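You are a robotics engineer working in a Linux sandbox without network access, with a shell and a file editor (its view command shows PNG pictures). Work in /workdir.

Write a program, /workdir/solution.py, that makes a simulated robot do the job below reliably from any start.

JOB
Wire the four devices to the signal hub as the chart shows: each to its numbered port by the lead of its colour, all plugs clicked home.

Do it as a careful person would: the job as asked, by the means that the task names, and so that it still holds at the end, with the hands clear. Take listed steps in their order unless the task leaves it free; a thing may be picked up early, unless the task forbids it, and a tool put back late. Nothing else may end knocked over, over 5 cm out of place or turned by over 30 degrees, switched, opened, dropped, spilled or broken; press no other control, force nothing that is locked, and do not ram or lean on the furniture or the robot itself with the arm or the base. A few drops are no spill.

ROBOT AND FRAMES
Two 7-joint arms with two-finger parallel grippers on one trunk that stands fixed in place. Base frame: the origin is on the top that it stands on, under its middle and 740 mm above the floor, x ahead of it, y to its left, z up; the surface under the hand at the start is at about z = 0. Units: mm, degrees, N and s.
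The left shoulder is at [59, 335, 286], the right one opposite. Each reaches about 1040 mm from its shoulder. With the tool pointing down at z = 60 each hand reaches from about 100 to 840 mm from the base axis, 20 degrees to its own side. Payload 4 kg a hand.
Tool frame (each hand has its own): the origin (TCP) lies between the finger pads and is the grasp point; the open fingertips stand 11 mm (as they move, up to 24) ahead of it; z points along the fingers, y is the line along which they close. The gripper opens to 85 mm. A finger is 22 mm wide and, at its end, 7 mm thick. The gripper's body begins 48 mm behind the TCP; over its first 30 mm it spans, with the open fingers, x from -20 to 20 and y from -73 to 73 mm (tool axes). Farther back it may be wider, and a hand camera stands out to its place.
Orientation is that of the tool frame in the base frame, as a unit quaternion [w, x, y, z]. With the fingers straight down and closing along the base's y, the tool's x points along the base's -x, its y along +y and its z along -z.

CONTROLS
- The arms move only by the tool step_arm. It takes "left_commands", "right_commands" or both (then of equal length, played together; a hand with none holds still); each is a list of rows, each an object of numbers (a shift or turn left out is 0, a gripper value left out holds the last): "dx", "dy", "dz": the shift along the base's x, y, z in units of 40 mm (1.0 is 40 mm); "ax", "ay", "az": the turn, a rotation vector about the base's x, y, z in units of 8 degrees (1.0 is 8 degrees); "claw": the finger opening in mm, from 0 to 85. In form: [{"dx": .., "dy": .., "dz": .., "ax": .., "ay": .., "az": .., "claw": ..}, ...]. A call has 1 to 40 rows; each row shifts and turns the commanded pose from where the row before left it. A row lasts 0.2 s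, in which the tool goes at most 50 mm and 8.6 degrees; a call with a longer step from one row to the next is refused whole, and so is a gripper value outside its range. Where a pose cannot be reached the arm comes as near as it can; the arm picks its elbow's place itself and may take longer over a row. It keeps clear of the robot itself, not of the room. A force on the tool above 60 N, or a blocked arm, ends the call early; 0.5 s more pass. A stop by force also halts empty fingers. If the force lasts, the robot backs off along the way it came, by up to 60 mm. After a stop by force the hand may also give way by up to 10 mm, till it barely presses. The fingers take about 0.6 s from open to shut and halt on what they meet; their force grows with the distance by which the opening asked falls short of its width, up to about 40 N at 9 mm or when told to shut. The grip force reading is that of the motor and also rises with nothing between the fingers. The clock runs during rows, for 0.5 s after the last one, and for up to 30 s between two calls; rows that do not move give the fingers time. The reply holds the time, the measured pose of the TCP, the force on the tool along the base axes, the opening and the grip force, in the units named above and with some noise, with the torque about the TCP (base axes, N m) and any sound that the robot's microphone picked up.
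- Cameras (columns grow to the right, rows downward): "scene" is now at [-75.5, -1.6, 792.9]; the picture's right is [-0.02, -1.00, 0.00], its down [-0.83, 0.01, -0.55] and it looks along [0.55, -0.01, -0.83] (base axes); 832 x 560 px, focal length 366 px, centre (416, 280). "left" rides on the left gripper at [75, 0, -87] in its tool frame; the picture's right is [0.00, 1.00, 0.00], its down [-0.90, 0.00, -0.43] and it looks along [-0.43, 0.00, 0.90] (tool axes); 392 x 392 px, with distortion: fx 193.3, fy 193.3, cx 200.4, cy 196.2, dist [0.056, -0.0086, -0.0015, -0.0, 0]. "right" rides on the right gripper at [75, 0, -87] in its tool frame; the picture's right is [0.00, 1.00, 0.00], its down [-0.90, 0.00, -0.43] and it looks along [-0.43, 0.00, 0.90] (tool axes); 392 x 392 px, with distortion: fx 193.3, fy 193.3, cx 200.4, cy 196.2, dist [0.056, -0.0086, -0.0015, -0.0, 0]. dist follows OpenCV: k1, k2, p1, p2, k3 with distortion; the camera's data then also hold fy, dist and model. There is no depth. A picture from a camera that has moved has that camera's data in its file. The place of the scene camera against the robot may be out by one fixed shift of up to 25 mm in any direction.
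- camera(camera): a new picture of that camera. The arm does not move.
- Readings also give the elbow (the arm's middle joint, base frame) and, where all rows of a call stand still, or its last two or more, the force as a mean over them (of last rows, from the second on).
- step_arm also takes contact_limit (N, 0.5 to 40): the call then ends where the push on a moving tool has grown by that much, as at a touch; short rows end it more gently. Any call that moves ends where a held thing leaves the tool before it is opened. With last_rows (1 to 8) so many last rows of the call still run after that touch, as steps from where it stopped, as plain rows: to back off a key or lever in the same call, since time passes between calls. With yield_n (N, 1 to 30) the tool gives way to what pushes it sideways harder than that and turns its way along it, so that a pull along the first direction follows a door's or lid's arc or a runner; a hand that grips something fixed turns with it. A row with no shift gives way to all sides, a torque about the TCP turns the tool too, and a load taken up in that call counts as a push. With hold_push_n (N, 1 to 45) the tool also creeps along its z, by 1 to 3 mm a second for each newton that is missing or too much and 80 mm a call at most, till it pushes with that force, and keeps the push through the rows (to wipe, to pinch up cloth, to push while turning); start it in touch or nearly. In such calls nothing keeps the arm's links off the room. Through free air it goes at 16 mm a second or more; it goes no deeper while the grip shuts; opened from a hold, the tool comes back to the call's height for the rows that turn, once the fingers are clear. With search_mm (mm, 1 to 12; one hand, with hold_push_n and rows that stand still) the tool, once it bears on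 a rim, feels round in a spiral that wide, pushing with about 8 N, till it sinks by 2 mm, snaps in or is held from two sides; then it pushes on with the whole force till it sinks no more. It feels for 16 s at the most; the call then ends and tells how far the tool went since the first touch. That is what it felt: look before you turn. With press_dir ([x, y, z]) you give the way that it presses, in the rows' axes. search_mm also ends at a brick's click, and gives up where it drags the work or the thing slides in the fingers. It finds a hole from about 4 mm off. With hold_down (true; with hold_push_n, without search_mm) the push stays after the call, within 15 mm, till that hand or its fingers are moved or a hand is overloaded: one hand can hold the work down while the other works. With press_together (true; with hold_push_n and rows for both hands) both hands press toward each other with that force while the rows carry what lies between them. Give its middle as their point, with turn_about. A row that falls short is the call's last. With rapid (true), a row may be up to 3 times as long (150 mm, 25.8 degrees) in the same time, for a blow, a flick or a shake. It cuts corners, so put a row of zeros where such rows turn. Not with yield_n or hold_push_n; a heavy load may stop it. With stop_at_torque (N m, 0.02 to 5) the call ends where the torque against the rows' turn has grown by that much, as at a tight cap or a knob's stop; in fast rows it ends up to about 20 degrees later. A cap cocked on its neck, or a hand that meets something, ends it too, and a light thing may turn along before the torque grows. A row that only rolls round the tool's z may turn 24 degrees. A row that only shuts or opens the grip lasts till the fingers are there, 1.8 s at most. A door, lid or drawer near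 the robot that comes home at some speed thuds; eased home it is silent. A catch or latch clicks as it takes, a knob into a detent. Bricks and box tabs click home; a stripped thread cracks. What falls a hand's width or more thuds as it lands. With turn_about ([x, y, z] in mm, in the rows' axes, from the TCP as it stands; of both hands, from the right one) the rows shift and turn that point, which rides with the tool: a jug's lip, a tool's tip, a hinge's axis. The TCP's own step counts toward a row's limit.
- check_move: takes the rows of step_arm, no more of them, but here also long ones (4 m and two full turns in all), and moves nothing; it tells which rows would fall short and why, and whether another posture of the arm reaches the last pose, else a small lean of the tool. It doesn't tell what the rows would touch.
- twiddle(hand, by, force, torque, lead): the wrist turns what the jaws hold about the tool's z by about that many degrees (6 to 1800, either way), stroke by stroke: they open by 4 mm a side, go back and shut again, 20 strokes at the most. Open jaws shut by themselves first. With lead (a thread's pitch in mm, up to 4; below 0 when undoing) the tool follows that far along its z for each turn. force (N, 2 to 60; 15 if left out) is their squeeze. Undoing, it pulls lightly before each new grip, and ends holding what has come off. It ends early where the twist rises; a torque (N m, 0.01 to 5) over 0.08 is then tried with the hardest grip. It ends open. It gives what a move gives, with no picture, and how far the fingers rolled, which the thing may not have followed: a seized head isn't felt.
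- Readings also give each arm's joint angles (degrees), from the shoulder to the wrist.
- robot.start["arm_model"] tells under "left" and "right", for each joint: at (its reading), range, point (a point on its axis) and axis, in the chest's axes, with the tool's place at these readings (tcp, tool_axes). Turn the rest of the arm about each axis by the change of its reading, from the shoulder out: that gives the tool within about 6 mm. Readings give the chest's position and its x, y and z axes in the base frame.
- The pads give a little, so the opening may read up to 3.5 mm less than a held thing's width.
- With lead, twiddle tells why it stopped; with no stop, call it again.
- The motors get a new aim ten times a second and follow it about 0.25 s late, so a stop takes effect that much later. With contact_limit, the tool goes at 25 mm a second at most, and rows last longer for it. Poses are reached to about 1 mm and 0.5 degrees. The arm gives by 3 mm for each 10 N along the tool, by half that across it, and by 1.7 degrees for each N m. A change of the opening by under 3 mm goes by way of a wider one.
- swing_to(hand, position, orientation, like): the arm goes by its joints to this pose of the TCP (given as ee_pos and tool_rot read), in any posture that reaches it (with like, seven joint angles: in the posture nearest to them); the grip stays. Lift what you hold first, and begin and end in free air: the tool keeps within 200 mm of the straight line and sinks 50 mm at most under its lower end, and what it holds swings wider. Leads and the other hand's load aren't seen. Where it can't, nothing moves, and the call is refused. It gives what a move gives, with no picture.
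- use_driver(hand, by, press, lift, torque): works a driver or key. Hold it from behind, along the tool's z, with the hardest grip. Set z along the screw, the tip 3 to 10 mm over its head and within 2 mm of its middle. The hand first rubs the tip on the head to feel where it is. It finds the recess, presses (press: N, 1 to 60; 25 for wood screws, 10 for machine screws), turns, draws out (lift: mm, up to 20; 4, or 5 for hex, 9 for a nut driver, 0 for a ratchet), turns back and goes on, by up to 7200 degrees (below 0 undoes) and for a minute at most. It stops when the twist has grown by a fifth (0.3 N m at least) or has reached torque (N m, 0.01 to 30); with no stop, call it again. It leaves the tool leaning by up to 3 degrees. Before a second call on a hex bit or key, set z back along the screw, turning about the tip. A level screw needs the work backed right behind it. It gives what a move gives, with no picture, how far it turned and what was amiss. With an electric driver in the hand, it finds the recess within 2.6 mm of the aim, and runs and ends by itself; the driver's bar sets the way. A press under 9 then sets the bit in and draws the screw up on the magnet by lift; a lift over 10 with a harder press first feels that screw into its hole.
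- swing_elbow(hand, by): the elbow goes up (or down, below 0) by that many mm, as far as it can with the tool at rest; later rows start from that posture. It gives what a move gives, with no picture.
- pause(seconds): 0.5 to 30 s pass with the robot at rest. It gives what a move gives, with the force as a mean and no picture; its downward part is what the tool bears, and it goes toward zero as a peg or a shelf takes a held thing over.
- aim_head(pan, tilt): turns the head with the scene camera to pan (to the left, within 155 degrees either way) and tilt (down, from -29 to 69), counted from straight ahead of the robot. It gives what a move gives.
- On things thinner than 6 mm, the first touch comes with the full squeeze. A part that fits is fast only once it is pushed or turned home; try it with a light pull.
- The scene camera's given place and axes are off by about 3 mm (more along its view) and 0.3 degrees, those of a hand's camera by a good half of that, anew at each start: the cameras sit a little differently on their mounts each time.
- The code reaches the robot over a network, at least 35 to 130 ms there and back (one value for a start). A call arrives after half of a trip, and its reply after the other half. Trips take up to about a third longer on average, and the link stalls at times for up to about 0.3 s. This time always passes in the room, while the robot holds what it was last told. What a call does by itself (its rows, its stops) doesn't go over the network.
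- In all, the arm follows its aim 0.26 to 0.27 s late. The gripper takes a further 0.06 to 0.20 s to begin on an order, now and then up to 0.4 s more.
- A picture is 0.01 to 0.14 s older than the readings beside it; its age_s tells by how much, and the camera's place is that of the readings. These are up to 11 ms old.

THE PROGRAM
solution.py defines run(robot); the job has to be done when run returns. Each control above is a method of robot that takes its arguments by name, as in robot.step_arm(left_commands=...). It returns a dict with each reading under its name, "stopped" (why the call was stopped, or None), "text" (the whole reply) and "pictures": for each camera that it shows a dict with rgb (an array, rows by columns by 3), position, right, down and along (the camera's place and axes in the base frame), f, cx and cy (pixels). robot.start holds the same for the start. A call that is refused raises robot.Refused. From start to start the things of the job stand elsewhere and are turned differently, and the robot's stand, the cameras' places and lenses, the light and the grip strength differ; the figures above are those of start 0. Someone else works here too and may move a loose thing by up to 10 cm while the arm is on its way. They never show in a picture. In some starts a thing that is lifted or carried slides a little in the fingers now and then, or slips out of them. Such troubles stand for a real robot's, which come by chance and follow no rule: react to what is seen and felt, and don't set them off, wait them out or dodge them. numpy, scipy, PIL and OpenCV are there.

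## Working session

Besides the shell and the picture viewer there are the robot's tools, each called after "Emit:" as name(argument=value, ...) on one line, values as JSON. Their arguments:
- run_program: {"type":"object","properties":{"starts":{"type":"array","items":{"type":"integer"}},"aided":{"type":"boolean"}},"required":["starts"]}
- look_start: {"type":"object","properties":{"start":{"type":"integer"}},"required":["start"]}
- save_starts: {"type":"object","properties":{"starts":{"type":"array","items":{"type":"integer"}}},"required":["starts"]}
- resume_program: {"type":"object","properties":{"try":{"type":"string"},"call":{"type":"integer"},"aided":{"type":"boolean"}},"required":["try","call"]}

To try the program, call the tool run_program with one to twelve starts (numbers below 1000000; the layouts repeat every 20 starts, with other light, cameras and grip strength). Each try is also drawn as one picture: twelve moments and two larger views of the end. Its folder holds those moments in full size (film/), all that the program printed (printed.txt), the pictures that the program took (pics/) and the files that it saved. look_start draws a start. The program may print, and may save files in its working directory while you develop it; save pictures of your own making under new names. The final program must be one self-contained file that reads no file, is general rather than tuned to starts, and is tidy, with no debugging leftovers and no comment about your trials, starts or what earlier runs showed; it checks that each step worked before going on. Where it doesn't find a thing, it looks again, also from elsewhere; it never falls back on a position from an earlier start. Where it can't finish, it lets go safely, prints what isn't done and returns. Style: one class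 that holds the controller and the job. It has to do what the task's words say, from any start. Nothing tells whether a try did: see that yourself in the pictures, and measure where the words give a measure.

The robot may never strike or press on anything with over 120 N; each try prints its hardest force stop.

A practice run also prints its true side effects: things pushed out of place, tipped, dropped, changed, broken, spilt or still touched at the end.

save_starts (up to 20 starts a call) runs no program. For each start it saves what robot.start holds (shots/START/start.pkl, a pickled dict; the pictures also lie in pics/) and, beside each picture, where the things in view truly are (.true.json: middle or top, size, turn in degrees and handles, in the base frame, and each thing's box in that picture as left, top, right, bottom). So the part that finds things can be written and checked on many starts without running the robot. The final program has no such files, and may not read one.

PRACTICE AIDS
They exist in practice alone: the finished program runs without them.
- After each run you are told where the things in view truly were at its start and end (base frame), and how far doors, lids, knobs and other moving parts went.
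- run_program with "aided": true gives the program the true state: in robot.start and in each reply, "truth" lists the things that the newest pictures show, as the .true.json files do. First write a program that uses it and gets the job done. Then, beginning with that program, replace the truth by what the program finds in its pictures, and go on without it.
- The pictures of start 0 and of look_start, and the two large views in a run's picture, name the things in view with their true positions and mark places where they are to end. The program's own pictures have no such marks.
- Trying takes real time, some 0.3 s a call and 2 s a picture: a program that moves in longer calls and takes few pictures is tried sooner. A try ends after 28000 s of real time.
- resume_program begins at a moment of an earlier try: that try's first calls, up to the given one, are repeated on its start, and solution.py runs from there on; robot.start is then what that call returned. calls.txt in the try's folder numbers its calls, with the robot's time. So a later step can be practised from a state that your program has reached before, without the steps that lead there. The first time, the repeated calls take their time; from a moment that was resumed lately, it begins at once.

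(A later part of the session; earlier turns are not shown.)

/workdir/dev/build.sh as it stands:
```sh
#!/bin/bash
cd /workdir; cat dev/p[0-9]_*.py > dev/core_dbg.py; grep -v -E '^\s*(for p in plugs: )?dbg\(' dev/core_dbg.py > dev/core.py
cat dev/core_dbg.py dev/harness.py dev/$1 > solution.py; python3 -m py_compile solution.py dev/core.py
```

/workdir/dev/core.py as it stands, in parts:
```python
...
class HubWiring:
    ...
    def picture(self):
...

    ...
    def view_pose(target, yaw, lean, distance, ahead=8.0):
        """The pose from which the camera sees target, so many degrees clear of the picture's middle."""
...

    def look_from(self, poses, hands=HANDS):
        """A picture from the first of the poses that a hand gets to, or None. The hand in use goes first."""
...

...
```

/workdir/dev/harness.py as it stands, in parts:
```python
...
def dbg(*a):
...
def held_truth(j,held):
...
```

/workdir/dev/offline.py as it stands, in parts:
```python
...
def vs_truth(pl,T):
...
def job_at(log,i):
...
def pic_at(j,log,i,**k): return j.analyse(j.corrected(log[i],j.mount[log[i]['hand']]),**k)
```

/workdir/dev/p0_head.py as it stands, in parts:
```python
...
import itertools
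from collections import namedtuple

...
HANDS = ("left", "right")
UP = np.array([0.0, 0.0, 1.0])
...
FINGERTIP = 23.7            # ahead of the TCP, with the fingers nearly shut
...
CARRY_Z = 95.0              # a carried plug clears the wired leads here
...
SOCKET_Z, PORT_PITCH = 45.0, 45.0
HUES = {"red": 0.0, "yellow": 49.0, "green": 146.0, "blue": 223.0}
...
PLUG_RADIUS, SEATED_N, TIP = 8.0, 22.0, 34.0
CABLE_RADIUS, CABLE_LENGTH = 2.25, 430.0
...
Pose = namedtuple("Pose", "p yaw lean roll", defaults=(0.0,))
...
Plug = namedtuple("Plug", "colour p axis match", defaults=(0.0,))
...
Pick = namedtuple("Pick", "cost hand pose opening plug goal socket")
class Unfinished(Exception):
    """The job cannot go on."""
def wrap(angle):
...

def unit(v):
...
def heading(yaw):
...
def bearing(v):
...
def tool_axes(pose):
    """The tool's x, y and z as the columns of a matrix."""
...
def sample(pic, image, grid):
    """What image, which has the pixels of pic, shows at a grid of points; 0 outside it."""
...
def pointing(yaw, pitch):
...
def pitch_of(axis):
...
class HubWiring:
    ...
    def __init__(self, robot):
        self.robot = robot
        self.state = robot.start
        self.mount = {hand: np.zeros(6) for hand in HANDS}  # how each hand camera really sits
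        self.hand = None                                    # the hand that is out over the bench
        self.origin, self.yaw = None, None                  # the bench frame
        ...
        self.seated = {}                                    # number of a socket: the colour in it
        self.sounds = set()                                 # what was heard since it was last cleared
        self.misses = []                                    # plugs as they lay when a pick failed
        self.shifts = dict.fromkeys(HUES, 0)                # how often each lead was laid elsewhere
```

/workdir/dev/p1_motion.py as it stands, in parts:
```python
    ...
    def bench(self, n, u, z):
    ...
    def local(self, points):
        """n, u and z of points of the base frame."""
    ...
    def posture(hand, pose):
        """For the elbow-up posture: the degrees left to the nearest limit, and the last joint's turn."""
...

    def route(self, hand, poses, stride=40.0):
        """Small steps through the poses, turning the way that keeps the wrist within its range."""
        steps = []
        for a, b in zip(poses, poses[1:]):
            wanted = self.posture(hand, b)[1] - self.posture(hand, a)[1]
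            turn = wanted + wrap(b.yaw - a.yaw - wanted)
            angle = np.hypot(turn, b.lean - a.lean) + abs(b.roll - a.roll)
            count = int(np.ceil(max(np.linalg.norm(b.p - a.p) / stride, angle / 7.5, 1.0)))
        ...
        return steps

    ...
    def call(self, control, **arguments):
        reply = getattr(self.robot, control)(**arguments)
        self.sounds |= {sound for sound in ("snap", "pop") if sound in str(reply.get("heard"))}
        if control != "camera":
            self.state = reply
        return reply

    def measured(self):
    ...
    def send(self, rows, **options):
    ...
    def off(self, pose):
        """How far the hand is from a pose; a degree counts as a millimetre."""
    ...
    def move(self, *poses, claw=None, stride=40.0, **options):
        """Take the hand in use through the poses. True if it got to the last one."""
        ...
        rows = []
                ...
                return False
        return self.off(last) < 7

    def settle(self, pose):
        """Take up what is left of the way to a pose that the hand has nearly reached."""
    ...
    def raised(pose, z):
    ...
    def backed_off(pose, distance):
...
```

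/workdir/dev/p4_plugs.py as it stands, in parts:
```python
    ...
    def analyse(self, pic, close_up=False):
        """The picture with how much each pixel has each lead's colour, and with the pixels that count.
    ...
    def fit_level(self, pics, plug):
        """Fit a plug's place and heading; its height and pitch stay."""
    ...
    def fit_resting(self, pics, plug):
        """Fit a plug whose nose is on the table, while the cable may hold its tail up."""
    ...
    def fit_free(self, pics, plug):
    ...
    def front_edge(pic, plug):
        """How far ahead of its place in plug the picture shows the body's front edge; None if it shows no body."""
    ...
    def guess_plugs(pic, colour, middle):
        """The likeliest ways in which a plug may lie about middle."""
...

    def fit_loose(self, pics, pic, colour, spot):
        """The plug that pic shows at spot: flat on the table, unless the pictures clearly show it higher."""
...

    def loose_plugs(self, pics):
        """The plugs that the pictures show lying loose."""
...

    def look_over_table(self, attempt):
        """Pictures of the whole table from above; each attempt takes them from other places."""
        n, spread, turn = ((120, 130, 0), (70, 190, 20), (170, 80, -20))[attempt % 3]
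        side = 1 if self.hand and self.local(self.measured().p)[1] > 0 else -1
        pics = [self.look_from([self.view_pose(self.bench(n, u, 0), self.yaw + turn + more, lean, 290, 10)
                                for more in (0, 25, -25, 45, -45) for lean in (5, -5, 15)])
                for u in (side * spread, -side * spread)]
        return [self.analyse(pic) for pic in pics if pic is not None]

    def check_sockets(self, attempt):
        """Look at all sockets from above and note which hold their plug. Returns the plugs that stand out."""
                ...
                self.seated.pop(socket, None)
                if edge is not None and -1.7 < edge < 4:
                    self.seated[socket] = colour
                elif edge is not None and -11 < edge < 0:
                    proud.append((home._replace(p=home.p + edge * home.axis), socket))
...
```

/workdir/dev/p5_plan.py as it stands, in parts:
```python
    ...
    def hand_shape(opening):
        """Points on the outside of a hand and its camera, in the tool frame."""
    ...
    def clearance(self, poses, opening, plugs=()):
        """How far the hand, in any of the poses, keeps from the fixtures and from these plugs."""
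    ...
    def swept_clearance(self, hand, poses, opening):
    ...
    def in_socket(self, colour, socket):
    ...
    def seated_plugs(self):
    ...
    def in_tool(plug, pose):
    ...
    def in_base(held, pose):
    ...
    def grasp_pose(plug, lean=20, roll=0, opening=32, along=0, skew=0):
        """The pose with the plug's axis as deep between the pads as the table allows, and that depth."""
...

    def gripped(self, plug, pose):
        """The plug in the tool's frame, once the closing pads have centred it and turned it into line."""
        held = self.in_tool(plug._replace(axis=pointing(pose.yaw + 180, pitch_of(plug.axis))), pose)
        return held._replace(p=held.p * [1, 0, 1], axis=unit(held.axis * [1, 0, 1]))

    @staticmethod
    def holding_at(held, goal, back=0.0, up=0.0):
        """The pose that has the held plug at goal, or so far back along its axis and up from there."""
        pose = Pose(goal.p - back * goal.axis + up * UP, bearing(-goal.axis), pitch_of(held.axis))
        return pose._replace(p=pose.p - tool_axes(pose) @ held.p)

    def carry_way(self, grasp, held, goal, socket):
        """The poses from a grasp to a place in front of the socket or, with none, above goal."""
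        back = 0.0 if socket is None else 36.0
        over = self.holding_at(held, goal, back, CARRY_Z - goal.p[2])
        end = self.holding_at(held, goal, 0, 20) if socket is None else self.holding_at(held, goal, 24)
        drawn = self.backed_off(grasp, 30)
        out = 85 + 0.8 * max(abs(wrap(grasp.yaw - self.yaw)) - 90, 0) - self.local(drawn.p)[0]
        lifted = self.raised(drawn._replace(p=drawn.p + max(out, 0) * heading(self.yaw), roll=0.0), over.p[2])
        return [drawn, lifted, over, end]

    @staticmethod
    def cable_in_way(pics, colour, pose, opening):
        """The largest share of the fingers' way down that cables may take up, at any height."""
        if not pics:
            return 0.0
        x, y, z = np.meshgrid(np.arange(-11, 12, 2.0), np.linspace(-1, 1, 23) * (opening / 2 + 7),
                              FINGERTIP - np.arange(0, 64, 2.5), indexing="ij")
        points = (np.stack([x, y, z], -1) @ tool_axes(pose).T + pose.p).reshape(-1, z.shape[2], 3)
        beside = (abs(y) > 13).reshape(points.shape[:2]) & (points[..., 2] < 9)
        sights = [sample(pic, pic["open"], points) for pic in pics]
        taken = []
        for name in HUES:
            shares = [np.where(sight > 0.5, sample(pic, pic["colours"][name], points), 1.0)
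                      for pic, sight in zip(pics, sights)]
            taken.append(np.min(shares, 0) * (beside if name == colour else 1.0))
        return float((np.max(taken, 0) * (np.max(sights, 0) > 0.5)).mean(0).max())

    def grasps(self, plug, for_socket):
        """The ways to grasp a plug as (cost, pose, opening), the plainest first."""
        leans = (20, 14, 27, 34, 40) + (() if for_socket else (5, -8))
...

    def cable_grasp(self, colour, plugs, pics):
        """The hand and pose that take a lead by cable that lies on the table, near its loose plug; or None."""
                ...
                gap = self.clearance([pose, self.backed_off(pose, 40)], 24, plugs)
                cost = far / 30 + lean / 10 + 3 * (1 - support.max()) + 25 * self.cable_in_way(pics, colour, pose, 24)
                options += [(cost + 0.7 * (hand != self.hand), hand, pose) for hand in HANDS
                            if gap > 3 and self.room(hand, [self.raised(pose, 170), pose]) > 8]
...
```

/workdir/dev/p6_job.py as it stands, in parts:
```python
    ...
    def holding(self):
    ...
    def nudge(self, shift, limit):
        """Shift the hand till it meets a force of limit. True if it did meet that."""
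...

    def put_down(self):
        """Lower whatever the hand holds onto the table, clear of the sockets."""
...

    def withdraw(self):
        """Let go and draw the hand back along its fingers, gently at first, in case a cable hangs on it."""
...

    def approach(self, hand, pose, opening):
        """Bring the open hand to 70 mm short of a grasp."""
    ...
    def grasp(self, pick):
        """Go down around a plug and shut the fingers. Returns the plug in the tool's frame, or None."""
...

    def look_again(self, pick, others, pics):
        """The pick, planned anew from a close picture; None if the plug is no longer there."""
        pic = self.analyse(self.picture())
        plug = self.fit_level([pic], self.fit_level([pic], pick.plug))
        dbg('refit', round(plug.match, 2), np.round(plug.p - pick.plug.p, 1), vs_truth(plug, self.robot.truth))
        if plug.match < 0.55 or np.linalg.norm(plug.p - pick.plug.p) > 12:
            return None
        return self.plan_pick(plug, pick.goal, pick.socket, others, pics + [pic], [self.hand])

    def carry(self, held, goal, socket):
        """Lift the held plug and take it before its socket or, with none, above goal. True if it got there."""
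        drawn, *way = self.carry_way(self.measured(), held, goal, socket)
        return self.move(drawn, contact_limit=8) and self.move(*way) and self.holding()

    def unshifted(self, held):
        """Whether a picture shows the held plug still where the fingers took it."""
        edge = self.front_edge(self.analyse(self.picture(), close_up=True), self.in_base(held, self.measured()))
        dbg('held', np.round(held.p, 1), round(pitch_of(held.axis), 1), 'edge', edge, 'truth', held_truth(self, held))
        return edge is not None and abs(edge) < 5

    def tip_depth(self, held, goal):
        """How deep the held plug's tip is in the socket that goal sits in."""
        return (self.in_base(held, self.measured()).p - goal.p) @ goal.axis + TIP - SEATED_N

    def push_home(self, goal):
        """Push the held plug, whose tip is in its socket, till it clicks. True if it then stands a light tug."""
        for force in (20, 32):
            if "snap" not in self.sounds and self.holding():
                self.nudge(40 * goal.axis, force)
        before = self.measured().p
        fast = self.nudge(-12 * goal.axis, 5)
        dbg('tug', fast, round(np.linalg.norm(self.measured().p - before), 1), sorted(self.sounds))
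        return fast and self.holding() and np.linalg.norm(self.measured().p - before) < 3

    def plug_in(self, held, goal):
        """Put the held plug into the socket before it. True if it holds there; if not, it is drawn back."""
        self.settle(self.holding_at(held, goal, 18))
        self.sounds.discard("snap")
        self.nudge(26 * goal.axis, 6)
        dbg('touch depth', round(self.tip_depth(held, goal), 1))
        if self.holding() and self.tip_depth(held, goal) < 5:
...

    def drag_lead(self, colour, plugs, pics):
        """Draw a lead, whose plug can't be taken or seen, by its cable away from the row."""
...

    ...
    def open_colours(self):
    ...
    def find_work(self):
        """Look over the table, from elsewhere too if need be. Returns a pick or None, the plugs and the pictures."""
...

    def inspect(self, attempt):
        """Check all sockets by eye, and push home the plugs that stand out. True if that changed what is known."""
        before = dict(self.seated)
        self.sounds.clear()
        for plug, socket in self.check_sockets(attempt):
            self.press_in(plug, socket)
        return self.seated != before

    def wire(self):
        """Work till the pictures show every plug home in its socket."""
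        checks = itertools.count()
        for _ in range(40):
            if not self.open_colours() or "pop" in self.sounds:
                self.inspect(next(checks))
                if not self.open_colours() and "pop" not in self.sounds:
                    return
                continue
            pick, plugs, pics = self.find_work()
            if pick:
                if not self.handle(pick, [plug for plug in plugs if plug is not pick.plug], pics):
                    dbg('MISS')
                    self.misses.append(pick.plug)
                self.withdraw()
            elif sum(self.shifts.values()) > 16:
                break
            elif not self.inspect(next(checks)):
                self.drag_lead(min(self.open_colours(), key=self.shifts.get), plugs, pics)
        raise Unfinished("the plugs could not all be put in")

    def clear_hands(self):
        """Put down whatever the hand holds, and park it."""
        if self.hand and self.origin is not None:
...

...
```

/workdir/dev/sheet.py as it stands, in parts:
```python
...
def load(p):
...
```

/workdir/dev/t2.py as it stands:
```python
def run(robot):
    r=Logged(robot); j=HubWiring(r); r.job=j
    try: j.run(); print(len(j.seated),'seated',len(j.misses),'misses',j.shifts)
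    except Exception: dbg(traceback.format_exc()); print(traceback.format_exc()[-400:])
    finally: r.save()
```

```bash
cd /workdir && cp -r dev dev_008 && python3 - <<'E'
def edit(p,*pairs):
    s=open(p).read()
    for a,b in pairs:
        assert a in s,(p,a)
        s=s.replace(a,b)
    open(p,'w').write(s)
def block(p,a,b,new):
    s=open(p).read(); i=s.index(a); k=s.index(b,i) if b else len(s)
    open(p,'w').write(s[:i]+new+s[k:])

edit('dev/p0_head.py',
('''        self.shifts = dict.fromkeys(HUES, 0)                # how often each lead was laid elsewhere
''','''        self.shifts = Counter()                             # colour: how often the lead was laid elsewhere
        self.setbacks = Counter()                           # colour: how often a plug had to be put back
        self.presses = Counter()                            # socket: how often its plug was pushed again
'''),
('from collections import namedtuple','from collections import Counter, namedtuple'),
('''        self.sounds = set()                                 # what was heard since it was last cleared
''','''        self.clicked = False                                # a click was heard since this was last reset
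        self.in_doubt = False                               # a plug may not be where seated has it
'''))
edit('dev/p1_motion.py',
('''        self.sounds |= {sound for sound in ("snap", "pop") if sound in str(reply.get("heard"))}
''','''        self.clicked |= "snap" in str(reply.get("heard"))
        self.in_doubt |= "pop" in str(reply.get("heard"))
'''),
('return self.off(last) < 7','return self.off(last) < 15'),
('''    def route(self, hand, poses, stride=40.0):
        """Small steps through the poses, turning the way that keeps the wrist within its range."""
        steps = []
        for a, b in zip(poses, poses[1:]):
            wanted = self.posture(hand, b)[1] - self.posture(hand, a)[1]
            turn = wanted + wrap(b.yaw - a.yaw - wanted)
''','''    def turn_between(self, hand, a, b):
        """The change of yaw from one pose to another, the way round that keeps the wrist within its range."""
        wanted = self.posture(hand, b)[1] - self.posture(hand, a)[1]
        return wanted + wrap(b.yaw - a.yaw - wanted)

    def route(self, hand, poses, stride=40.0):
        """Small steps through the poses."""
        steps = []
        for a, b in zip(poses, poses[1:]):
            turn = self.turn_between(hand, a, b)
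'''))

block('dev/p4_plugs.py','    def fit_loose','    def loose_plugs','''    def fit_lie(self, pics, plug):
        """The plainest lie of a plug that the pictures bear out: flat, with its tail up, or off the table."""
        low = self.fit_resting(pics, self.fit_resting(pics, plug))
        if pitch_of(low.axis) > -4:
            low = self.fit_level(pics, Plug(low.colour, np.append(low.p[:2], PLUG_RADIUS), heading(bearing(low.axis))))
        free = self.fit_free(pics, plug) if low.match < 0.85 else low
        return free if free.match > low.match + 0.05 and free.p[2] > PLUG_RADIUS else low

    def fit_loose(self, pics, pic, colour, spot):
        """The plug that pic shows at spot; the other pictures tell how far along that sight line it is."""
        guesses = [self.fit_level([pic], guess) for guess in self.guess_plugs(pic, colour, spot)]
        seen = max(guesses, key=lambda plug: plug.match)
        flat = self.fit_level(pics, seen)
        if flat.match > 0.85 or seen.match < 0.5:
            return flat
        line = seen.p - pic["position"]
        points = seen.p + np.arange(0, 70, 2.0)[:, None, None] * line / line[2]
        body = points + np.arange(-9, 10, 3.0)[:, None] * seen.axis
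        agreement = sum(sample(view, view["colours"][colour] * view["open"], body).mean(1) for view in pics)
        best = np.argmax(ndimage.uniform_filter1d(agreement, 7) - 0.004 * np.arange(len(points)))
        return max(flat, self.fit_lie(pics, seen._replace(p=points[best, 0])), key=lambda plug: plug.match)

''')
block('dev/p4_plugs.py','    def look_over_table','    def check_sockets','''    def look_over_table(self, attempt):
        """Three pictures of the table from above; each attempt takes them from other places."""
        n, spread, turn = ((120, 150, 0), (70, 220, 20), (170, 90, -20))[attempt % 3]
        side = 1 if self.hand and self.local(self.measured().p)[1] > 0 else -1
        pics = [self.look_from([self.view_pose(self.bench(n, u, 0), self.yaw + turn + more, lean + less, distance, 10)
                                for more in (0, 25, -25, 45, -45) for less in (0, -10, 10)])
                for u, lean, distance in ((side * spread, 3, 290), (0, 17, 330), (-side * spread, 3, 290))]
        return [self.analyse(pic) for pic in pics if pic is not None]

''')
edit('dev/p4_plugs.py',('-1.7 < edge < 4','(-2.4 if self.presses[socket] else -1.8) < edge < 5'),('-11 < edge < 0','-13 < edge < 0'))

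block('dev/p5_plan.py','    def gripped','    def cable_grasp','''    def gripped(self, plug, pose):
        """The plug in the tool's frame, once the closing pads have centred it and turned it into line."""
        yaw = pose.yaw + 180 * (plug.axis @ heading(pose.yaw) < 0)
        held = self.in_tool(plug._replace(axis=pointing(yaw, pitch_of(plug.axis))), pose)
        return held._replace(p=held.p * [1, 0, 1], axis=unit(held.axis * [1, 0, 1]))

    @staticmethod
    def holding_at(held, goal, back=0.0, up=0.0):
        """The pose that has the held plug at goal, or so far back along its axis and up from there."""
        sense = np.sign(held.axis[0])
        pose = Pose(goal.p - back * goal.axis + up * UP, bearing(sense * goal.axis), -sense * pitch_of(held.axis))
        return pose._replace(p=pose.p - tool_axes(pose) @ held.p)

    def carry_way(self, grasp, held, goal, socket):
        """The poses from a grasp to a place in front of the socket or, with none, just above goal.

        The plug first comes out from under the sockets, and far enough for the hand to turn.
        """
        def at_least(pose, n):
            return pose._replace(p=pose.p + max(n - self.local(pose.p)[0], 0) * heading(self.yaw))
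        drawn = self.backed_off(grasp, 19)
        if socket is None:
            return [drawn, self.holding_at(held, goal, 0, 19)]
        over = self.holding_at(held, goal, 36, CARRY_Z - SOCKET_Z)
        lifted = at_least(drawn, 85 + 0.8 * max(abs(wrap(grasp.yaw - self.yaw)) - 90, 0))
        return [drawn, at_least(drawn, 75), self.raised(lifted._replace(roll=0.0), over.p[2]), over,
                self.holding_at(held, goal, 24)]

    @staticmethod
    def cables_in_way(pics, colour, pose, opening):
        """How much of the fingers' way down the lead of this colour may take up, and how much the others."""
        if not pics:
            return 0.0, 0.0
        x, y, z = np.meshgrid(np.arange(-11, 12, 2.0), np.linspace(-1, 1, 23) * (opening / 2 + 7),
                              FINGERTIP - np.arange(0, 64, 2.5), indexing="ij")
        points = (np.stack([x, y, z], -1) @ tool_axes(pose).T + pose.p).reshape(-1, z.shape[2], 3)
        beside = (abs(y) > 13).reshape(points.shape[:2]) & (points[..., 2] < 9)
        sights = np.array([sample(pic, pic["open"], points) for pic in pics]) > 0.5
        shown = np.array([sample(pic, np.dstack(list(pic["colours"].values())), points) for pic in pics])
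        taken = np.where(sights[..., None], shown, 1.0).min(0) * sights.any(0)[..., None]
        own = list(HUES).index(colour)
        return (taken[..., own] * beside).mean(0).max(), np.delete(taken, own, 2).max(2).mean(0).max()

    def grasps(self, plug, for_socket):
        """The ways to grasp a plug as (cost, pose, opening), the plainest first."""
        leans = (20, 14, 27, 34, 40) + (() if for_socket else (5,))
        styles = [(roll, opening, along, 0) for roll in (0, 7, -7, 14, -14) for opening in (32, 25)
                  for along in (0, -5, 6)]
        styles += [(roll, 25 + abs(skew) / 2, 2, skew) for roll in (0, 7, -7) for skew in (15, -15, 30, -30, 45, -45)]
        options = []
        for lean, (roll, opening, along, skew), flip in itertools.product(leans, styles, (0, 180)[:2 - for_socket]):
            pose, depth = self.grasp_pose(plug, lean, roll, opening, along, skew + flip)
            if depth > 0.5 - 3.0 * np.sin(np.radians(lean)):
                options.append((abs(lean - 20) / 10 + abs(roll) / 6 + max(32 - opening, 0) / 14 + abs(along) / 8
                                + abs(skew) / 15 + flip / 180, pose, opening))
        return sorted(options, key=lambda option: option[0])

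    def plan_pick(self, plug, goals, socket, others, pics, hands=HANDS):
        """The best way to take a plug to one of the goals, given as (cost, goal) from the best on; or None.

        Another lead between the fingers would be dragged along: that matters less on a short way.
        """
        others = others + self.seated_plugs()
        best, limit = None, np.inf
        for cost, pose, opening in self.grasps(plug, socket is not None):
            if cost + goals[0][0] >= limit:
                break
            gap = self.clearance([self.backed_off(pose, back) for back in (0, 15, 40, 70)], opening, others)
            cost += max(7 - gap, 0) ** 2 / 10
            if gap < 0 or cost + goals[0][0] >= limit:
                continue
            own, strange = self.cables_in_way(pics, plug.colour, pose, opening)
            cost += 25 * own + (25 if socket is None else 90) * strange
            held = self.gripped(plug, pose)
            for (extra, goal), hand in itertools.product(goals, hands):
                home = self.holding_at(held, goal)
                total = cost + extra + 0.7 * (hand != self.hand) + 10 * (abs(self.turn_between(hand, pose, home)) > 180)
                if total >= limit or self.clearance([home], 30) < 2:
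                    continue
                way = [pose, *self.carry_way(pose, held, goal, socket), home]
                room = self.room(hand, [self.backed_off(pose, 70), *way])
                total += max(14 - room, 0) / 4
                if room > 0 and total < limit and self.swept_clearance(hand, way, 16) > 0:
                    best, limit = Pick(total, hand, pose, opening, plug, goal, socket), total
        return best

    # ------------------------------------------------------------------ choosing what to do next

    def u_of(self, socket):
        return self.local(self.sockets[socket])[1]

    def overhang(self, sockets, point):
        """From 0 to 1: how much a lead that is plugged into these one or two sockets will hang over a point."""
        low, high = min(map(self.u_of, sockets)), max(map(self.u_of, sockets))
        apex = (75 + np.sqrt(max((CABLE_LENGTH - 80) ** 2 - (high - low) ** 2, 0)) / 2, (low + high) / 2)
        corners = np.array([(20, low), (75, low), apex, (75, high), (20, high)])
        arch = np.vstack([np.linspace(a, b, 20) for a, b in zip(corners, corners[1:])])
        place = self.local(point)[:2]
        near = np.exp(-(np.linalg.norm(arch - place, axis=1).min() / 38) ** 2)
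        return max(near, 0.25 * (low < place[1] < high and place[0] < apex[0]))

    def exposure(self, plug):
        """How much the other leads that have one end in will hang over a plug, once they have both."""
        return sum(self.overhang(ends, plug.p) for colour, ends in self.wiring.items()
                   if colour != plug.colour and (ends[0] in self.seated) != (ends[1] in self.seated))

    def choices(self, plug, others):
        """The sockets for a loose plug as (drawback, socket), the one that leaves no loop in the lead first.

        A lead had best go into its device first, and not be strung over plugs that are still to be taken.
        """
        device, port = self.wiring[plug.colour]
        options = []
        for socket, other_end in ((device, port), (port, device)):
            strung = [socket, other_end] if other_end in self.seated else [socket]
            drawback = sum(8 * self.overhang(strung, other.p) for other in others if other.colour != plug.colour)
            if other_end not in self.seated:
                drawback += 1 + (300 - abs(self.u_of(device))) / 60 + 5 * (socket == port)
            span = self.u_of(other_end) - self.u_of(socket)
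            looped = any(np.cross(plug.axis, mate.p - plug.p)[2] * span > 0
                         for mate in others if mate.colour == plug.colour)
            if socket not in self.seated:
                options.append((looped, drawback + looped * abs(span) / 16, socket))
        return [option[1:] for option in sorted(options)]

    def better_spots(self, plug, socket, others, pics, trouble):
        """Places nearby from which a plug gets to its socket with much less trouble, as (cost, spot), the best first."""
        anchors = [self.sockets[end] for end in self.wiring[plug.colour] if end in self.seated]
        spots = []
        for distance, way, turn in itertools.product((35, 60, 95), range(0, 360, 45), (0, 35, -35, 70, -70)):
            spot = Plug(plug.colour, np.append((plug.p + distance * heading(self.yaw + way))[:2], PLUG_RADIUS),
                        heading(bearing(plug.axis) + turn))
            n, u, _ = self.local(spot.p)
            if not (75 < n < 230 and abs(u) < 330) or any(np.linalg.norm(spot.p - end) > 320 for end in anchors):
                continue
            pose, _ = self.grasp_pose(spot)
            home = self.holding_at(self.gripped(spot, pose), self.in_socket(plug.colour, socket))
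            room = max(min(self.posture(hand, step)[0] for step in (self.raised(pose, 120), home)) for hand in HANDS)
            gap = self.clearance([pose], 40, others + self.seated_plugs())
            cost = max(10 - room, 0) / 2 + max(12 - gap, 0) / 2 + 8 * self.exposure(spot)
            if cost < trouble - 3:
                cost += 60 * self.cables_in_way(pics, plug.colour, pose, 44)[1]
            if cost < trouble - 3:
                effort = distance / 60 + abs(turn) / 100 + abs(wrap(pose.yaw - self.yaw)) / 120
                spots.append(((cost + effort) / 2, spot))
        return sorted(spots, key=lambda option: option[0])[:20]

    def misses_of(self, plug):
        return sum(miss.colour == plug.colour and np.linalg.norm(miss.p - plug.p) < 15 for miss in self.misses)

    def next_pick(self, plugs, pics):
        """The best thing to do next: a plug into a socket, or to a better place on the table; or None."""
        picks = []
        for plug in plugs:
            if self.misses_of(plug) > 2:
                continue
            others = [other for other in plugs if other is not plug]
            doubt = 10 * max(0.8 - plug.match, 0) + 2.0 * self.misses_of(plug)
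            choices = self.choices(plug, others)
            direct = [self.plan_pick(plug, [(0, self.in_socket(plug.colour, socket))], socket, others, pics)
                      for _, socket in choices]
            picks += [pick._replace(cost=pick.cost + drawback + doubt)
                      for pick, (drawback, _) in zip(direct, choices) if pick]
            trouble = (direct[0].cost if direct[0] else 20) + 8 * self.exposure(plug) + 3 * self.misses_of(plug)
            spots = self.better_spots(plug, choices[0][1], others, pics, trouble) if trouble > 6 else []
            aside = spots and self.plan_pick(plug, spots, None, others, pics)
            dbg('   option', plug.colour, np.round(self.local(plug.p)), [(s, round(float(d), 1), p and round(float(p.cost), 1)) for (d, s), p in zip(choices, direct)], 'trouble', round(trouble, 1), len(spots), aside and round(aside.cost, 1))
            if aside:
                picks.append(aside._replace(cost=aside.cost + doubt + 2.0 + 3.0 * self.shifts[plug.colour]))
        return min(picks, key=lambda pick: pick.cost, default=None)

''')
edit('dev/p5_plan.py',('''                cost = far / 30 + lean / 10 + 3 * (1 - support.max()) + 25 * self.cable_in_way(pics, colour, pose, 24)
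''','''                cost = (far / 30 + lean / 10 + 3 * (1 - support.max())
                        + 25 * sum(self.cables_in_way(pics, colour, pose, 24)))
'''))

block('dev/p6_job.py','    def put_down','    def withdraw','''    def put_down(self, n=65):
        """Lower whatever the hand holds onto the table, at least n in front of the sockets."""
        if 0.8 < self.gap() < 20:
            now = self.measured()
            if self.local(now.p)[0] < n:
                self.nudge((n + 5 - self.local(now.p)[0]) * heading(self.yaw), 5)
            lowest = (self.hand_shape(self.gap()) @ tool_axes(now).T + now.p)[:, 2].min()
            self.nudge((2.5 - lowest) * UP, 4)

''')
block('dev/p6_job.py','    def look_again','    def drag_lead','''    def look_again(self, pick, others, pics):
        """The pick, planned anew with a close picture; None if the plug is no longer there."""
        pic = self.analyse(self.picture())
        plug = self.fit_level([pic], self.fit_level([pic], pick.plug))
        if plug.match < 0.5 or np.linalg.norm(plug.p - pick.plug.p) > 12:
            dbg('gone', round(plug.match, 2), np.round(plug.p - pick.plug.p, 1))
            return None
        plug = self.fit_level([pic], self.fit_lie(pics + [pic], plug))
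        dbg('refit', round(plug.match, 2), np.round(plug.p - pick.plug.p, 1), round(pitch_of(plug.axis)), vs_truth(plug, self.robot.truth))
        return self.plan_pick(plug, [(0, pick.goal)], pick.socket, others, pics + [pic], [self.hand])

    def unshifted(self, held):
        """Whether a picture shows the held plug still where the fingers took it."""
        edge = self.front_edge(self.analyse(self.picture(), close_up=True), self.in_base(held, self.measured()))
        dbg('held', np.round(held.p, 1), round(pitch_of(held.axis), 1), 'edge', edge, 'truth', held_truth(self, held))
        return edge is not None and abs(edge) < min(5 + 2 * self.setbacks[held.colour], 9)

    def tip_depth(self, held, goal):
        """How deep the held plug's tip is in the socket that goal sits in."""
        return (self.in_base(held, self.measured()).p - goal.p) @ goal.axis + TIP - SEATED_N

    def push_home(self, goal):
        """Push the held plug, whose tip is in its socket, till it clicks; if it binds, rock it a little."""
        if not self.clicked:
            self.nudge(40 * goal.axis, 20)
        for tilt in (4, 4, 4, -16, -4):
            if self.clicked or not self.holding():
                break
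            ax, ay, _ = map(float, heading(self.yaw + 90) * tilt / 8 / 4)
            self.send([{"ax": ax, "ay": ay}] * 4 + [{}], hold_push_n=22, press_dir=goal.axis.tolist(),
                      turn_about=(goal.p + SEATED_N * goal.axis - self.measured().p).tolist())
            dbg('rock', tilt, self.clicked)

    def plug_in(self, held, goal):
        """Put the held plug into the socket before it. True if it went in."""
        self.settle(self.holding_at(held, goal, 18))
        self.clicked = False
        self.nudge(26 * goal.axis, 6)
        dbg('touch depth', round(self.tip_depth(held, goal), 1))
        if self.holding() and not self.clicked and self.tip_depth(held, goal) < 5:
            self.send([{}] * 5, hold_push_n=20, search_mm=6, press_dir=goal.axis.tolist())
            dbg('search', round(self.tip_depth(held, goal), 1))
        if not self.clicked and not (self.holding() and self.tip_depth(held, goal) > 5):
            return False
        self.push_home(goal)
        dbg('end depth', round(self.tip_depth(held, goal), 1), self.clicked)
        self.in_doubt |= not self.clicked
        return True

    def handle(self, pick, others, pics):
        """Carry out a pick. True if the plug got where it was to go; if not, it is laid on the table."""
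        pick = self.approach(pick.hand, pick.pose, pick.opening) and self.look_again(pick, others, pics)
        dbg('replan', pick and (round(pick.cost, 1), pick.pose.lean, pick.pose.roll, pick.opening))
        held = pick and self.grasp(pick)
        if not held:
            return False
        way = self.carry_way(self.measured(), held, pick.goal, pick.socket)
        arrived = self.move(*way, contact_limit=min(7 + 3 * self.setbacks[held.colour], 16)) and self.holding()
        if pick.socket is None:
            self.shifts[held.colour] += 1
            self.put_down()
            return arrived
        if arrived and self.unshifted(held) and self.plug_in(held, pick.goal):
            self.seated[pick.socket] = held.colour
            return True
        self.setbacks[held.colour] += 1
        self.put_down(100)
        return False

    def press_in(self, plug, socket):
        """Take hold of a plug that stands out of its socket and push it home."""
        self.presses[socket] += 1
        goal = self.in_socket(plug.colour, socket)
        pick = self.plan_pick(plug, [(0, goal)], socket, [], [])
        dbg('PRESS', plug.colour, socket, pick and pick[:4])
        if pick and self.approach(pick.hand, pick.pose, pick.opening):
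            self.clicked = False
            if self.grasp(pick):
                self.push_home(goal)
            self.withdraw()

''')
block('dev/p6_job.py','    def inspect','    def clear_hands','''    def inspect(self, attempt):
        """Check all sockets by eye, and push home the plugs that stand out. True if that changed anything."""
        before = dict(self.seated)
        proud = [(plug, socket) for plug, socket in self.check_sockets(attempt) if self.presses[socket] < 4]
        for plug, socket in proud:
            self.press_in(plug, socket)
        self.in_doubt = bool(proud)
        return self.in_doubt or self.seated != before

    def wire(self):
        """Work till the pictures show every plug home in its socket."""
        checks = itertools.count()
        for _ in range(45):
            if self.in_doubt or not self.open_colours():
                self.inspect(next(checks))
                if not self.open_colours():
                    return
                continue
            pick, plugs, pics = self.find_work()
            if pick:
                if not self.handle(pick, [plug for plug in plugs if plug is not pick.plug], pics):
                    dbg('MISS')
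                    self.misses.append(pick.plug)
                self.withdraw()
            elif sum(self.shifts.values()) > 16:
                break
            elif not self.inspect(next(checks)):
                self.drag_lead(min(self.open_colours(), key=self.shifts.__getitem__), plugs, pics)
        raise Unfinished("the plugs could not all be put in")

''')
edit('dev/t2.py',("'misses',j.shifts","'misses',dict(j.shifts),dict(j.setbacks),dict(j.presses)"))
E
dev/build.sh t2.py; cat > /tmp/e8.py <<'E'
import sys,re; sys.path.insert(0,'/workdir/dev')
from offline import *
def show(run,idx):
    log=load(run); j=job_at(log,idx[-1]); j.hand=log[idx[-1]]['hand']; j.shifts=Counter()
    t=time.time(); pics=[pic_at(j,log,i) for i in idx]; pl=j.loose_plugs(pics); t1=time.time(); pk=j.next_pick(pl,pics)
    print(run,idx,'PICK',pk and (pk.plug.colour,np.round(j.local(pk.plug.p)),round(wrap(bearing(pk.plug.axis)-j.yaw)),'to',pk.socket,np.round(j.local(pk.goal.p)),round(wrap(bearing(pk.goal.axis)-j.yaw)),round(pk.cost,1),pk.hand,round(wrap(pk.pose.yaw-j.yaw)),pk.pose[2:],pk.opening),'t',round(t1-t,1),round(time.time()-t1,1))
if __name__=='__main__':
  for run,idx in (('008_start16',[11,12]),('008_start16',[15,16]),('008_start16',[25,26]),('008_start18',[11,12]),('008_start18',[15,16]),('008_start18',[19,20]),('008_start18',[26,27]),('008_start18',[45,46,47,48])): show(run,idx)
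E
python3 /tmp/e8.py
```

```text
   option red [ 97. 154.   8.] [(3, 19.1, 0.7), (4, 15.3, 0.7)] trouble 0.7 0 []
   option red [ 57. 157.   8.] [(4, 1.1, 2.0), (3, 33.3, 2.0)] trouble 2.0 0 []
   option yellow [100. -25.   8.] [(6, 16.3, 0.0), (0, 15.1, 0.0)] trouble 0.0 0 []
   option yellow [138.  -7.   8.] [(0, 8.0, 0.0), (6, 23.3, 0.0)] trouble 0.0 0 []
   option green [  78. -179.    8.] [(2, 13.2, 2.4), (7, 21.2, 2.4)] trouble 2.4 0 []
   option green [  43. -156.    8.] [(7, 1.0, None), (2, 33.4, None)] trouble 20 20 2.8
   option blue [191.  88.   8.] [(1, 22.7, 0.7), (5, 26.1, 0.7)] trouble 0.7 0 []
   option blue [151.  83.   8.] [(5, 13.5, 0.7), (1, 35.3, 0.7)] trouble 0.7 0 []
008_start16 [11, 12] PICK ('red', array([ 57., 157.,   8.]), -101, 'to', 4, array([ 22., 295.,  45.]), -180, np.float64(3.1), 'left', 79, (20, 7), 32) t 2.7 1.2
   option red [105. 184.   8.] [(3, 5.0, 0.0)] trouble 0.0 0 []
   option yellow [137.  -7.   8.] [(0, 8.0, 0.7), (6, 23.4, 0.7)] trouble 0.7 0 []
   option yellow [100. -26.   8.] [(6, 16.4, 0.7), (0, 15.1, 0.6)] trouble 0.7 0 []
   option green [  77. -179.    8.] [(2, 13.1, 3.1), (7, 21.2, 3.1)] trouble 3.1 0 []
   option green [  42. -156.    8.] [(7, 1.0, None), (2, 33.2, None)] trouble 20.0 20 2.7
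   option blue [190.  88.   8.] [(1, 22.6, 0.0), (5, 23.5, 0.0)] trouble 2.0 0 []
   option blue [150.  82.   8.] [(5, 10.9, 0.0), (1, 35.3, 0.0)] trouble 3.0 0 []
008_start16 [15, 16] PICK ('green', array([  42., -156.,    8.]), 57, 'to', None, array([  85., -114.,    8.]), 92, np.float64(4.7), 'left', 57, (14, 0), 32) t 1.3 1.0
   option yellow [137.  -7.   8.] [(0, 8.0, 0.7), (6, 23.5, 0.7)] trouble 0.7 0 []
   option yellow [ 99. -25.   8.] [(6, 16.4, 0.7), (0, 15.1, 0.6)] trouble 0.7 0 []
   option green [  77. -179.    8.] [(2, 13.1, 3.1), (7, 21.2, 3.1)] trouble 3.1 0 []
   option green [  42. -156.    8.] [(7, 1.0, None), (2, 33.2, None)] trouble 20 20 2.7
   option blue [190.  88.   8.] [(1, 22.6, 0.0), (5, 15.7, 0.0)] trouble 0.0 0 []
   option blue [150.  83.   8.] [(5, 3.0, 2.1), (1, 35.3, 2.1)] trouble 2.1 0 []
008_start16 [25, 26] PICK ('green', array([  42., -156.,    8.]), 58, 'to', None, array([  85., -114.,    8.]), 93, np.float64(4.7), 'left', 58, (14, 0), 32) t 1.3 1.3
   option red [ 74. 198.   8.] [(3, 17.3, 2.4), (4, 15.3, 2.4)] trouble 2.4 0 []
   option red [ 39. 176.   8.] [(4, 1.1, None), (3, 31.5, None)] trouble 20 20 2.8
   option yellow [140.   9.   8.] [(0, 13.0, 0.0), (6, 10.5, 0.0)] trouble 0.0 0 []
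   option yellow [99.  1.  8.] [(6, 3.5, 0.0), (0, 20.1, 0.0)] trouble 0.0 0 []
   option green [  65. -106.    8.] [(7, 1.0, 2.6), (2, 39.6, 1.7)] trouble 2.6 0 []
   option green [ 106. -111.    8.] [(2, 19.4, 13.2), (7, 21.2, 14.7)] trouble 13.2 20 5.5
   option blue [201.  87.   8.] [(1, 17.4, 1.5), (5, 30.0, 1.5)] trouble 1.5 0 []
   option blue [161.  99.   8.] [(5, 17.3, 0.4), (1, 30.1, 0.4)] trouble 0.4 0 []
008_start18 [11, 12] PICK ('yellow', array([99.,  1.,  8.]), 102, 'to', 6, array([  22., -180.,   45.]), -180, np.float64(3.5), 'right', -78, (20, 0), 32) t 1.6 4.0
   option red [ 74. 197.   8.] [(3, 17.5, 2.4), (4, 15.3, 2.4)] trouble 2.4 0 []
   option red [ 39. 175.   8.] [(4, 1.1, None), (3, 31.7, None)] trouble 20.0 20 2.8
   option yellow [99.  1.  8.] [(6, 3.3, 0.0), (0, 17.2, 0.0)] trouble 7.0 17 1.2
   option yellow [140.  10.   8.] [(0, 10.2, 0.0), (6, 10.3, 0.0)] trouble 2.0 0 []
   option green [ 107. -111.    8.] [(2, 9.0, 13.9)] trouble 13.9 20 4.5
   option blue [201.  86.   8.] [(1, 17.3, 1.5), (5, 30.0, 1.5)] trouble 1.5 0 []
   option blue [161.  99.   8.] [(5, 17.4, 0.4), (1, 30.0, 0.4)] trouble 0.4 0 []
008_start18 [15, 16] PICK ('yellow', array([99.,  1.,  8.]), 102, 'to', None, array([99., 96.,  8.]), 102, np.float64(3.2), 'right', -78, (20, 0), 32) t 2.0 3.6
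   option red [ 74. 198.   8.] [(3, 16.7, 2.4), (4, 15.3, 2.4)] trouble 2.4 0 []
   option red [ 39. 175.   8.] [(4, 1.1, None), (3, 31.0, None)] trouble 20.0 20 2.8
   option yellow [144.   4.   8.] [(0, 4.2, 0.6)] trouble 1.5 0 []
   option green [ 107. -110.    8.] [(2, 0.9, 0.0)] trouble 4.2 0 []
   option blue [201.  87.   8.] [(1, 12.8, 1.5), (5, 30.0, 1.5)] trouble 1.5 0 []
   option blue [161.  99.   8.] [(5, 17.3, 0.4), (1, 25.5, 0.4)] trouble 0.4 0 []
008_start18 [19, 20] PICK ('green', array([ 107., -110.,    8.]), 86, 'to', 2, array([22., 23., 44.]), -180, np.float64(0.9), 'right', -94, (20, 0), 32) t 3.0 1.3
   option red [ 74. 197.   8.] [(3, 16.3, 2.4), (4, 15.3, 2.4)] trouble 2.4 0 []
   option red [ 39. 176.   8.] [(4, 1.1, None), (3, 30.5, None)] trouble 20.0 20 2.8
   option blue [201.  87.   8.] [(1, 8.0, 1.5), (5, 30.0, 1.5)] trouble 1.5 0 []
   option blue [161.  99.   8.] [(5, 17.4, 0.4), (1, 20.7, 0.4)] trouble 0.4 0 []
008_start18 [26, 27] PICK ('red', array([ 39., 176.,   8.]), -59, 'to', None, array([ 81., 133.,   8.]), -94, np.float64(4.8), 'right', -59, (27, 0), 32) t 1.6 1.2
   option green [  76. -195.    8.] [(2, 0.0, 12.9)] trouble 12.9 20 4.8
008_start18 [45, 46, 47, 48] PICK ('green', array([  76., -195.,    8.]), -179, 'to', None, array([  76., -135.,    8.]), -179, np.float64(7.2), 'right', 1, (14, 0), 32) t 0.8 2.9
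```

```bash
cd /workdir && cat > dev/ed.py <<'E'
def edit(p,*pairs):
    p='/workdir/dev/'+p; s=open(p).read()
    for a,b in pairs:
        assert a in s,(p,a)
        s=s.replace(a,b)
    open(p,'w').write(s)
def block(p,a,b,new):
    p='/workdir/dev/'+p; s=open(p).read(); i=s.index(a); k=s.index(b,i) if b else len(s)
    open(p,'w').write(s[:i]+new+s[k:])
E
cd dev; python3 - <<'E'
from ed import *
edit('p5_plan.py',
('''        options = []
        for socket, other_end in ((device, port), (port, device)):
            strung''','''        strangers = [other for other in others if other.colour != plug.colour]
        outbound = [(self.local(other.p)[1], self.u_of(self.wiring[other.colour][0])) for other in strangers
                    if not any(end in self.seated for end in self.wiring[other.colour])]
        options = []
        for socket, other_end in ((device, port), (port, device)):
            strung'''),
('''            drawback = sum(8 * self.overhang(strung, other.p) for other in others if other.colour != plug.colour)
''','''            drawback = (8 * sum(self.overhang(strung, other.p) for other in strangers)
                        + 2.5 * sum(min(way) < self.u_of(socket) < max(way) for way in outbound))
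'''),
('5 * (socket == port)','7 * (socket == port)'),
('doubt + 2.0 + 3.0','doubt + 3.0 + 3.0'),
('''and not be strung over plugs that are still to be taken.''','''and not be strung over plugs that are still to be taken,
        nor across their way to their own devices.'''))
E
./build.sh t2.py; python3 /tmp/e8.py | grep PICK; cat > /workdir/dev/brief.sh <<'E'
#!/bin/bash
# brief.sh RUN : one line per pick
grep -E "^(PICK|MISS|PRESS|DRAG|gone|refit|arrival|held|touch|search|rock|end depth|real|Traceback)|^   socket|thud|pop" /workdir/runs/$1/dbg.txt | sed -E 's/np.float64//g; s/^held .* edge/edge/; s/ truth .*//; s/^refit ([0-9.]+) \[[^]]*\] (-?[0-9]+) .* (-?[0-9.]+) *\]$/m\1 pitch \2\/\3/; s/^  (#[0-9]+) .*(thud|pop).*/!!\2 \1/; s/^   socket ([0-9]) [a-z]+/s\1/; s/^(PRESS [a-z]+ [0-9]) .*/\1/; s/ depth//; s/ +/ /g' | tr '\n' '|' | sed -E 's/\|(PICK|PRESS|DRAG|real)/\n\1/g; s/(True|False|MISS)\|(s[0-9])/\1\n\2/g'; echo
E
chmod +x brief.sh
```

```text
008_start16 [11, 12] PICK ('red', array([ 57., 157.,   8.]), -101, 'to', 4, array([ 22., 295.,  45.]), -180, np.float64(3.1), 'left', 79, (20, 7), 32) t 2.5 1.1
008_start16 [15, 16] PICK ('red', array([105., 184.,   8.]), -127, 'to', 3, array([22., 68., 45.]), -180, np.float64(5.0), 'left', 53, (20, 0), 32) t 1.5 1.2
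008_start16 [25, 26] PICK ('blue', array([150.,  83.,   8.]), -90, 'to', 5, array([ 22., 180.,  45.]), -180, np.float64(5.1), 'left', 90, (14, 0), 25) t 1.5 1.6
008_start18 [11, 12] PICK ('green', array([  65., -106.,    8.]), 85, 'to', 7, array([  22., -300.,   45.]), -180, np.float64(3.6), 'right', -95, (14, -7), 32) t 1.8 4.9
008_start18 [15, 16] PICK ('yellow', array([99.,  1.,  8.]), 102, 'to', 6, array([  22., -180.,   45.]), -180, np.float64(3.3), 'right', -78, (20, 0), 32) t 2.6 4.0
008_start18 [19, 20] PICK ('green', array([ 107., -110.,    8.]), 86, 'to', 2, array([22., 23., 44.]), -180, np.float64(0.9), 'right', -94, (20, 0), 32) t 3.0 1.3
008_start18 [26, 27] PICK ('red', array([ 39., 176.,   8.]), -59, 'to', None, array([ 81., 133.,   8.]), -94, np.float64(5.8), 'right', -59, (27, 0), 32) t 1.6 1.2
008_start18 [45, 46, 47, 48] PICK ('green', array([  76., -195.,    8.]), -179, 'to', None, array([  76., -135.,    8.]), -179, np.float64(8.2), 'right', 1, (14, 0), 32) t 0.7 2.8
```

Emit:
run_program(starts=[16,18,2,5], aided=true)

```text
start 16: the program ran to its end; ended at 919 s after 462 calls; force stops 0; side effects: none; picture: runs/010_start16/film.png
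truly, at the start (base frame, mm): yellow lead middle [571.0, -124.0, 3.0]; yellow plug middle [497.0, -18.0, 8.0], turned -154.0 degrees; yellow plug middle [535.0, 0.0, 8.0], turned -154.0 degrees; green lead middle [429.0, -280.0, 3.0]; green plug middle [448.0, -150.0, 8.0], turned -34.0 degrees; green plug middle [483.0, -173.0, 8.0], turned -34.0 degrees; blue lead middle [559.0, 205.0, 3.0]; blue plug middle [551.0, 76.0, 8.0], turned -2.0 degrees; blue plug middle [593.0, 81.0, 8.0], turned 8.0 degrees; red lead middle [494.0, 274.0, 3.0]; red plug middle [456.0, 150.0, 8.0], turned 171.0 degrees; red plug middle [496.0, 146.0, 8.0], turned -7.0 degrees; wiring chart middle [188.0, 18.0, 133.0], turned 95.0 degrees
truly, at the end (base frame, mm): yellow lead middle [522.0, -94.0, 25.0]; yellow plug middle [415.0, -179.0, 45.0], turned 104.0 degrees; yellow plug middle [415.0, -68.0, 45.0], turned 90.0 degrees; green lead middle [468.0, -128.0, 36.0]; green plug middle [416.0, -299.0, 44.0], turned -85.0 degrees; green plug middle [415.0, 22.0, 45.0], turned 89.0 degrees; blue lead middle [478.0, 18.0, 35.0]; blue plug middle [415.0, 180.0, 45.0], turned 95.0 degrees; blue plug middle [415.0, -24.0, 45.0], turned 90.0 degrees; red lead middle [526.0, 183.0, 24.0]; red plug middle [415.0, 295.0, 45.0], turned -90.0 degrees; red plug middle [415.0, 68.0, 45.0], turned -86.0 degrees
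All four devices are wired as the chart shows.
8 seated 0 misses {'yellow': 1, 'green': 2} {'green': 2} {7: 1}

start 18: the program ran to its end; ended at 666 s after 332 calls; force stops 0; side effects: none; picture: runs/010_start18/film.png
truly, at the start (base frame, mm): yellow lead middle [605.0, -48.0, 3.0]; yellow plug middle [487.0, 6.0, 8.0], turned -124.0 degrees; yellow plug middle [511.0, 40.0, 8.0], turned -124.0 degrees; green lead middle [638.0, -180.0, 3.0]; green plug middle [542.0, -93.0, 8.0], turned 39.0 degrees; green plug middle [574.0, -68.0, 8.0], turned 40.0 degrees; blue lead middle [432.0, 231.0, 3.0]; blue plug middle [471.0, 108.0, 8.0], turned 27.0 degrees; blue plug middle [508.0, 127.0, 8.0], turned -153.0 degrees; red lead middle [229.0, 159.0, 3.0]; red plug middle [334.0, 80.0, 8.0], turned -104.0 degrees; red plug middle [344.0, 120.0, 8.0], turned 76.0 degrees; wiring chart middle [228.0, -185.0, 133.0], turned 129.0 degrees
truly, at the end (base frame, mm): yellow lead middle [610.0, -61.0, 24.0]; yellow plug middle [562.0, -187.0, 46.0], turned -75.0 degrees; yellow plug middle [482.0, -108.0, 45.0], turned 135.0 degrees; green lead middle [589.0, -102.0, 31.0]; green plug middle [647.0, -272.0, 46.0], turned -56.0 degrees; green plug middle [419.0, -44.0, 45.0], turned -44.0 degrees; blue lead middle [441.0, 88.0, 24.0]; blue plug middle [307.0, 67.0, 45.0], turned -53.0 degrees; blue plug middle [450.0, -76.0, 45.0], turned 142.0 degrees; red lead middle [398.0, 123.0, 27.0]; red plug middle [226.0, 148.0, 46.0], turned -40.0 degrees; red plug middle [387.0, -13.0, 45.0], turned -35.0 degrees
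All four devices are wired as the chart shows.
8 seated 0 misses {'red': 2} {} {}

start 2: the program ran to its end; ended at 430 s after 203 calls; force stops 0; side effects: none; picture: runs/010_start2/film.png
truly, at the start (base frame, mm): yellow lead middle [486.0, -191.0, 2.0]; yellow plug middle [515.0, -65.0, 8.0], turned -22.0 degrees; yellow plug middle [554.0, -81.0, 8.0], turned -22.0 degrees; green lead middle [283.0, -139.0, 3.0]; green plug middle [394.0, -70.0, 8.0], turned -73.0 degrees; green plug middle [406.0, -110.0, 8.0], turned -73.0 degrees; blue lead middle [688.0, 82.0, 5.0]; blue plug middle [597.0, -10.0, 8.0], turned 141.0 degrees; blue plug middle [635.0, -37.0, 8.0], turned 147.0 degrees; red lead middle [637.0, 64.0, 8.0]; red plug middle [507.0, 44.0, 8.0], turned 95.0 degrees; red plug middle [527.0, 20.0, 9.0], turned 108.0 degrees; wiring chart middle [249.0, 208.0, 133.0], turned 54.0 degrees
truly, at the end (base frame, mm): yellow lead middle [433.0, -116.0, 26.0]; yellow plug middle [307.0, -67.0, 46.0], turned 51.0 degrees; yellow plug middle [387.0, 12.0, 46.0], turned 52.0 degrees; green lead middle [399.0, -100.0, 25.0]; green plug middle [451.0, 76.0, 46.0], turned 65.0 degrees; blue lead middle [584.0, 46.0, 42.0]; blue plug middle [562.0, 187.0, 46.0], turned -118.0 degrees; blue plug middle [419.0, 44.0, 46.0], turned 37.0 degrees; red lead middle [627.0, 109.0, 37.0]; red plug middle [643.0, 268.0, 46.0], turned 48.0 degrees; red plug middle [483.0, 108.0, 46.0], turned 45.0 degrees
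All four devices are wired as the chart shows.
8 seated 0 misses {} {} {}

start 5: the program ran to its end; ended at 473 s after 227 calls; force stops 0; side effects: none; picture: runs/010_start5/film.png
truly, at the start (base frame, mm): yellow lead middle [614.0, -66.0, 3.0]; yellow plug middle [547.0, 44.0, 8.0], turned -154.0 degrees; yellow plug middle [585.0, 60.0, 8.0], turned -158.0 degrees; green lead middle [571.0, 23.0, 8.0]; green plug middle [458.0, 83.0, 8.0], turned 57.0 degrees; green plug middle [481.0, 119.0, 8.0], turned 57.0 degrees; blue lead middle [351.0, 283.0, 3.0]; blue plug middle [422.0, 175.0, 8.0], turned 43.0 degrees; blue plug middle [453.0, 203.0, 8.0], turned 42.0 degrees; red lead middle [209.0, 228.0, 3.0]; red plug middle [297.0, 134.0, 8.0], turned -127.0 degrees; red plug middle [323.0, 167.0, 8.0], turned 52.0 degrees; wiring chart middle [280.0, -213.0, 133.0], turned 139.0 degrees
truly, at the end (base frame, mm): yellow lead middle [542.0, 7.0, 23.0]; yellow plug middle [491.0, -117.0, 45.0], turned -58.0 degrees; yellow plug middle [412.0, -37.0, 45.0], turned 140.0 degrees; green lead middle [526.0, -26.0, 30.0]; green plug middle [576.0, -202.0, 45.0], turned 135.0 degrees; green plug middle [348.0, 26.0, 45.0], turned 131.0 degrees; blue lead middle [390.0, 148.0, 25.0]; blue plug middle [237.0, 138.0, 46.0], turned 93.0 degrees; blue plug middle [380.0, -6.0, 45.0], turned -55.0 degrees; red lead middle [311.0, 219.0, 24.0]; red plug middle [156.0, 219.0, 45.0], turned -40.0 degrees; red plug middle [316.0, 58.0, 45.0], turned 123.0 degrees
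All four devices are wired as the chart shows.
8 seated 1 misses {} {'red': 1} {}
```

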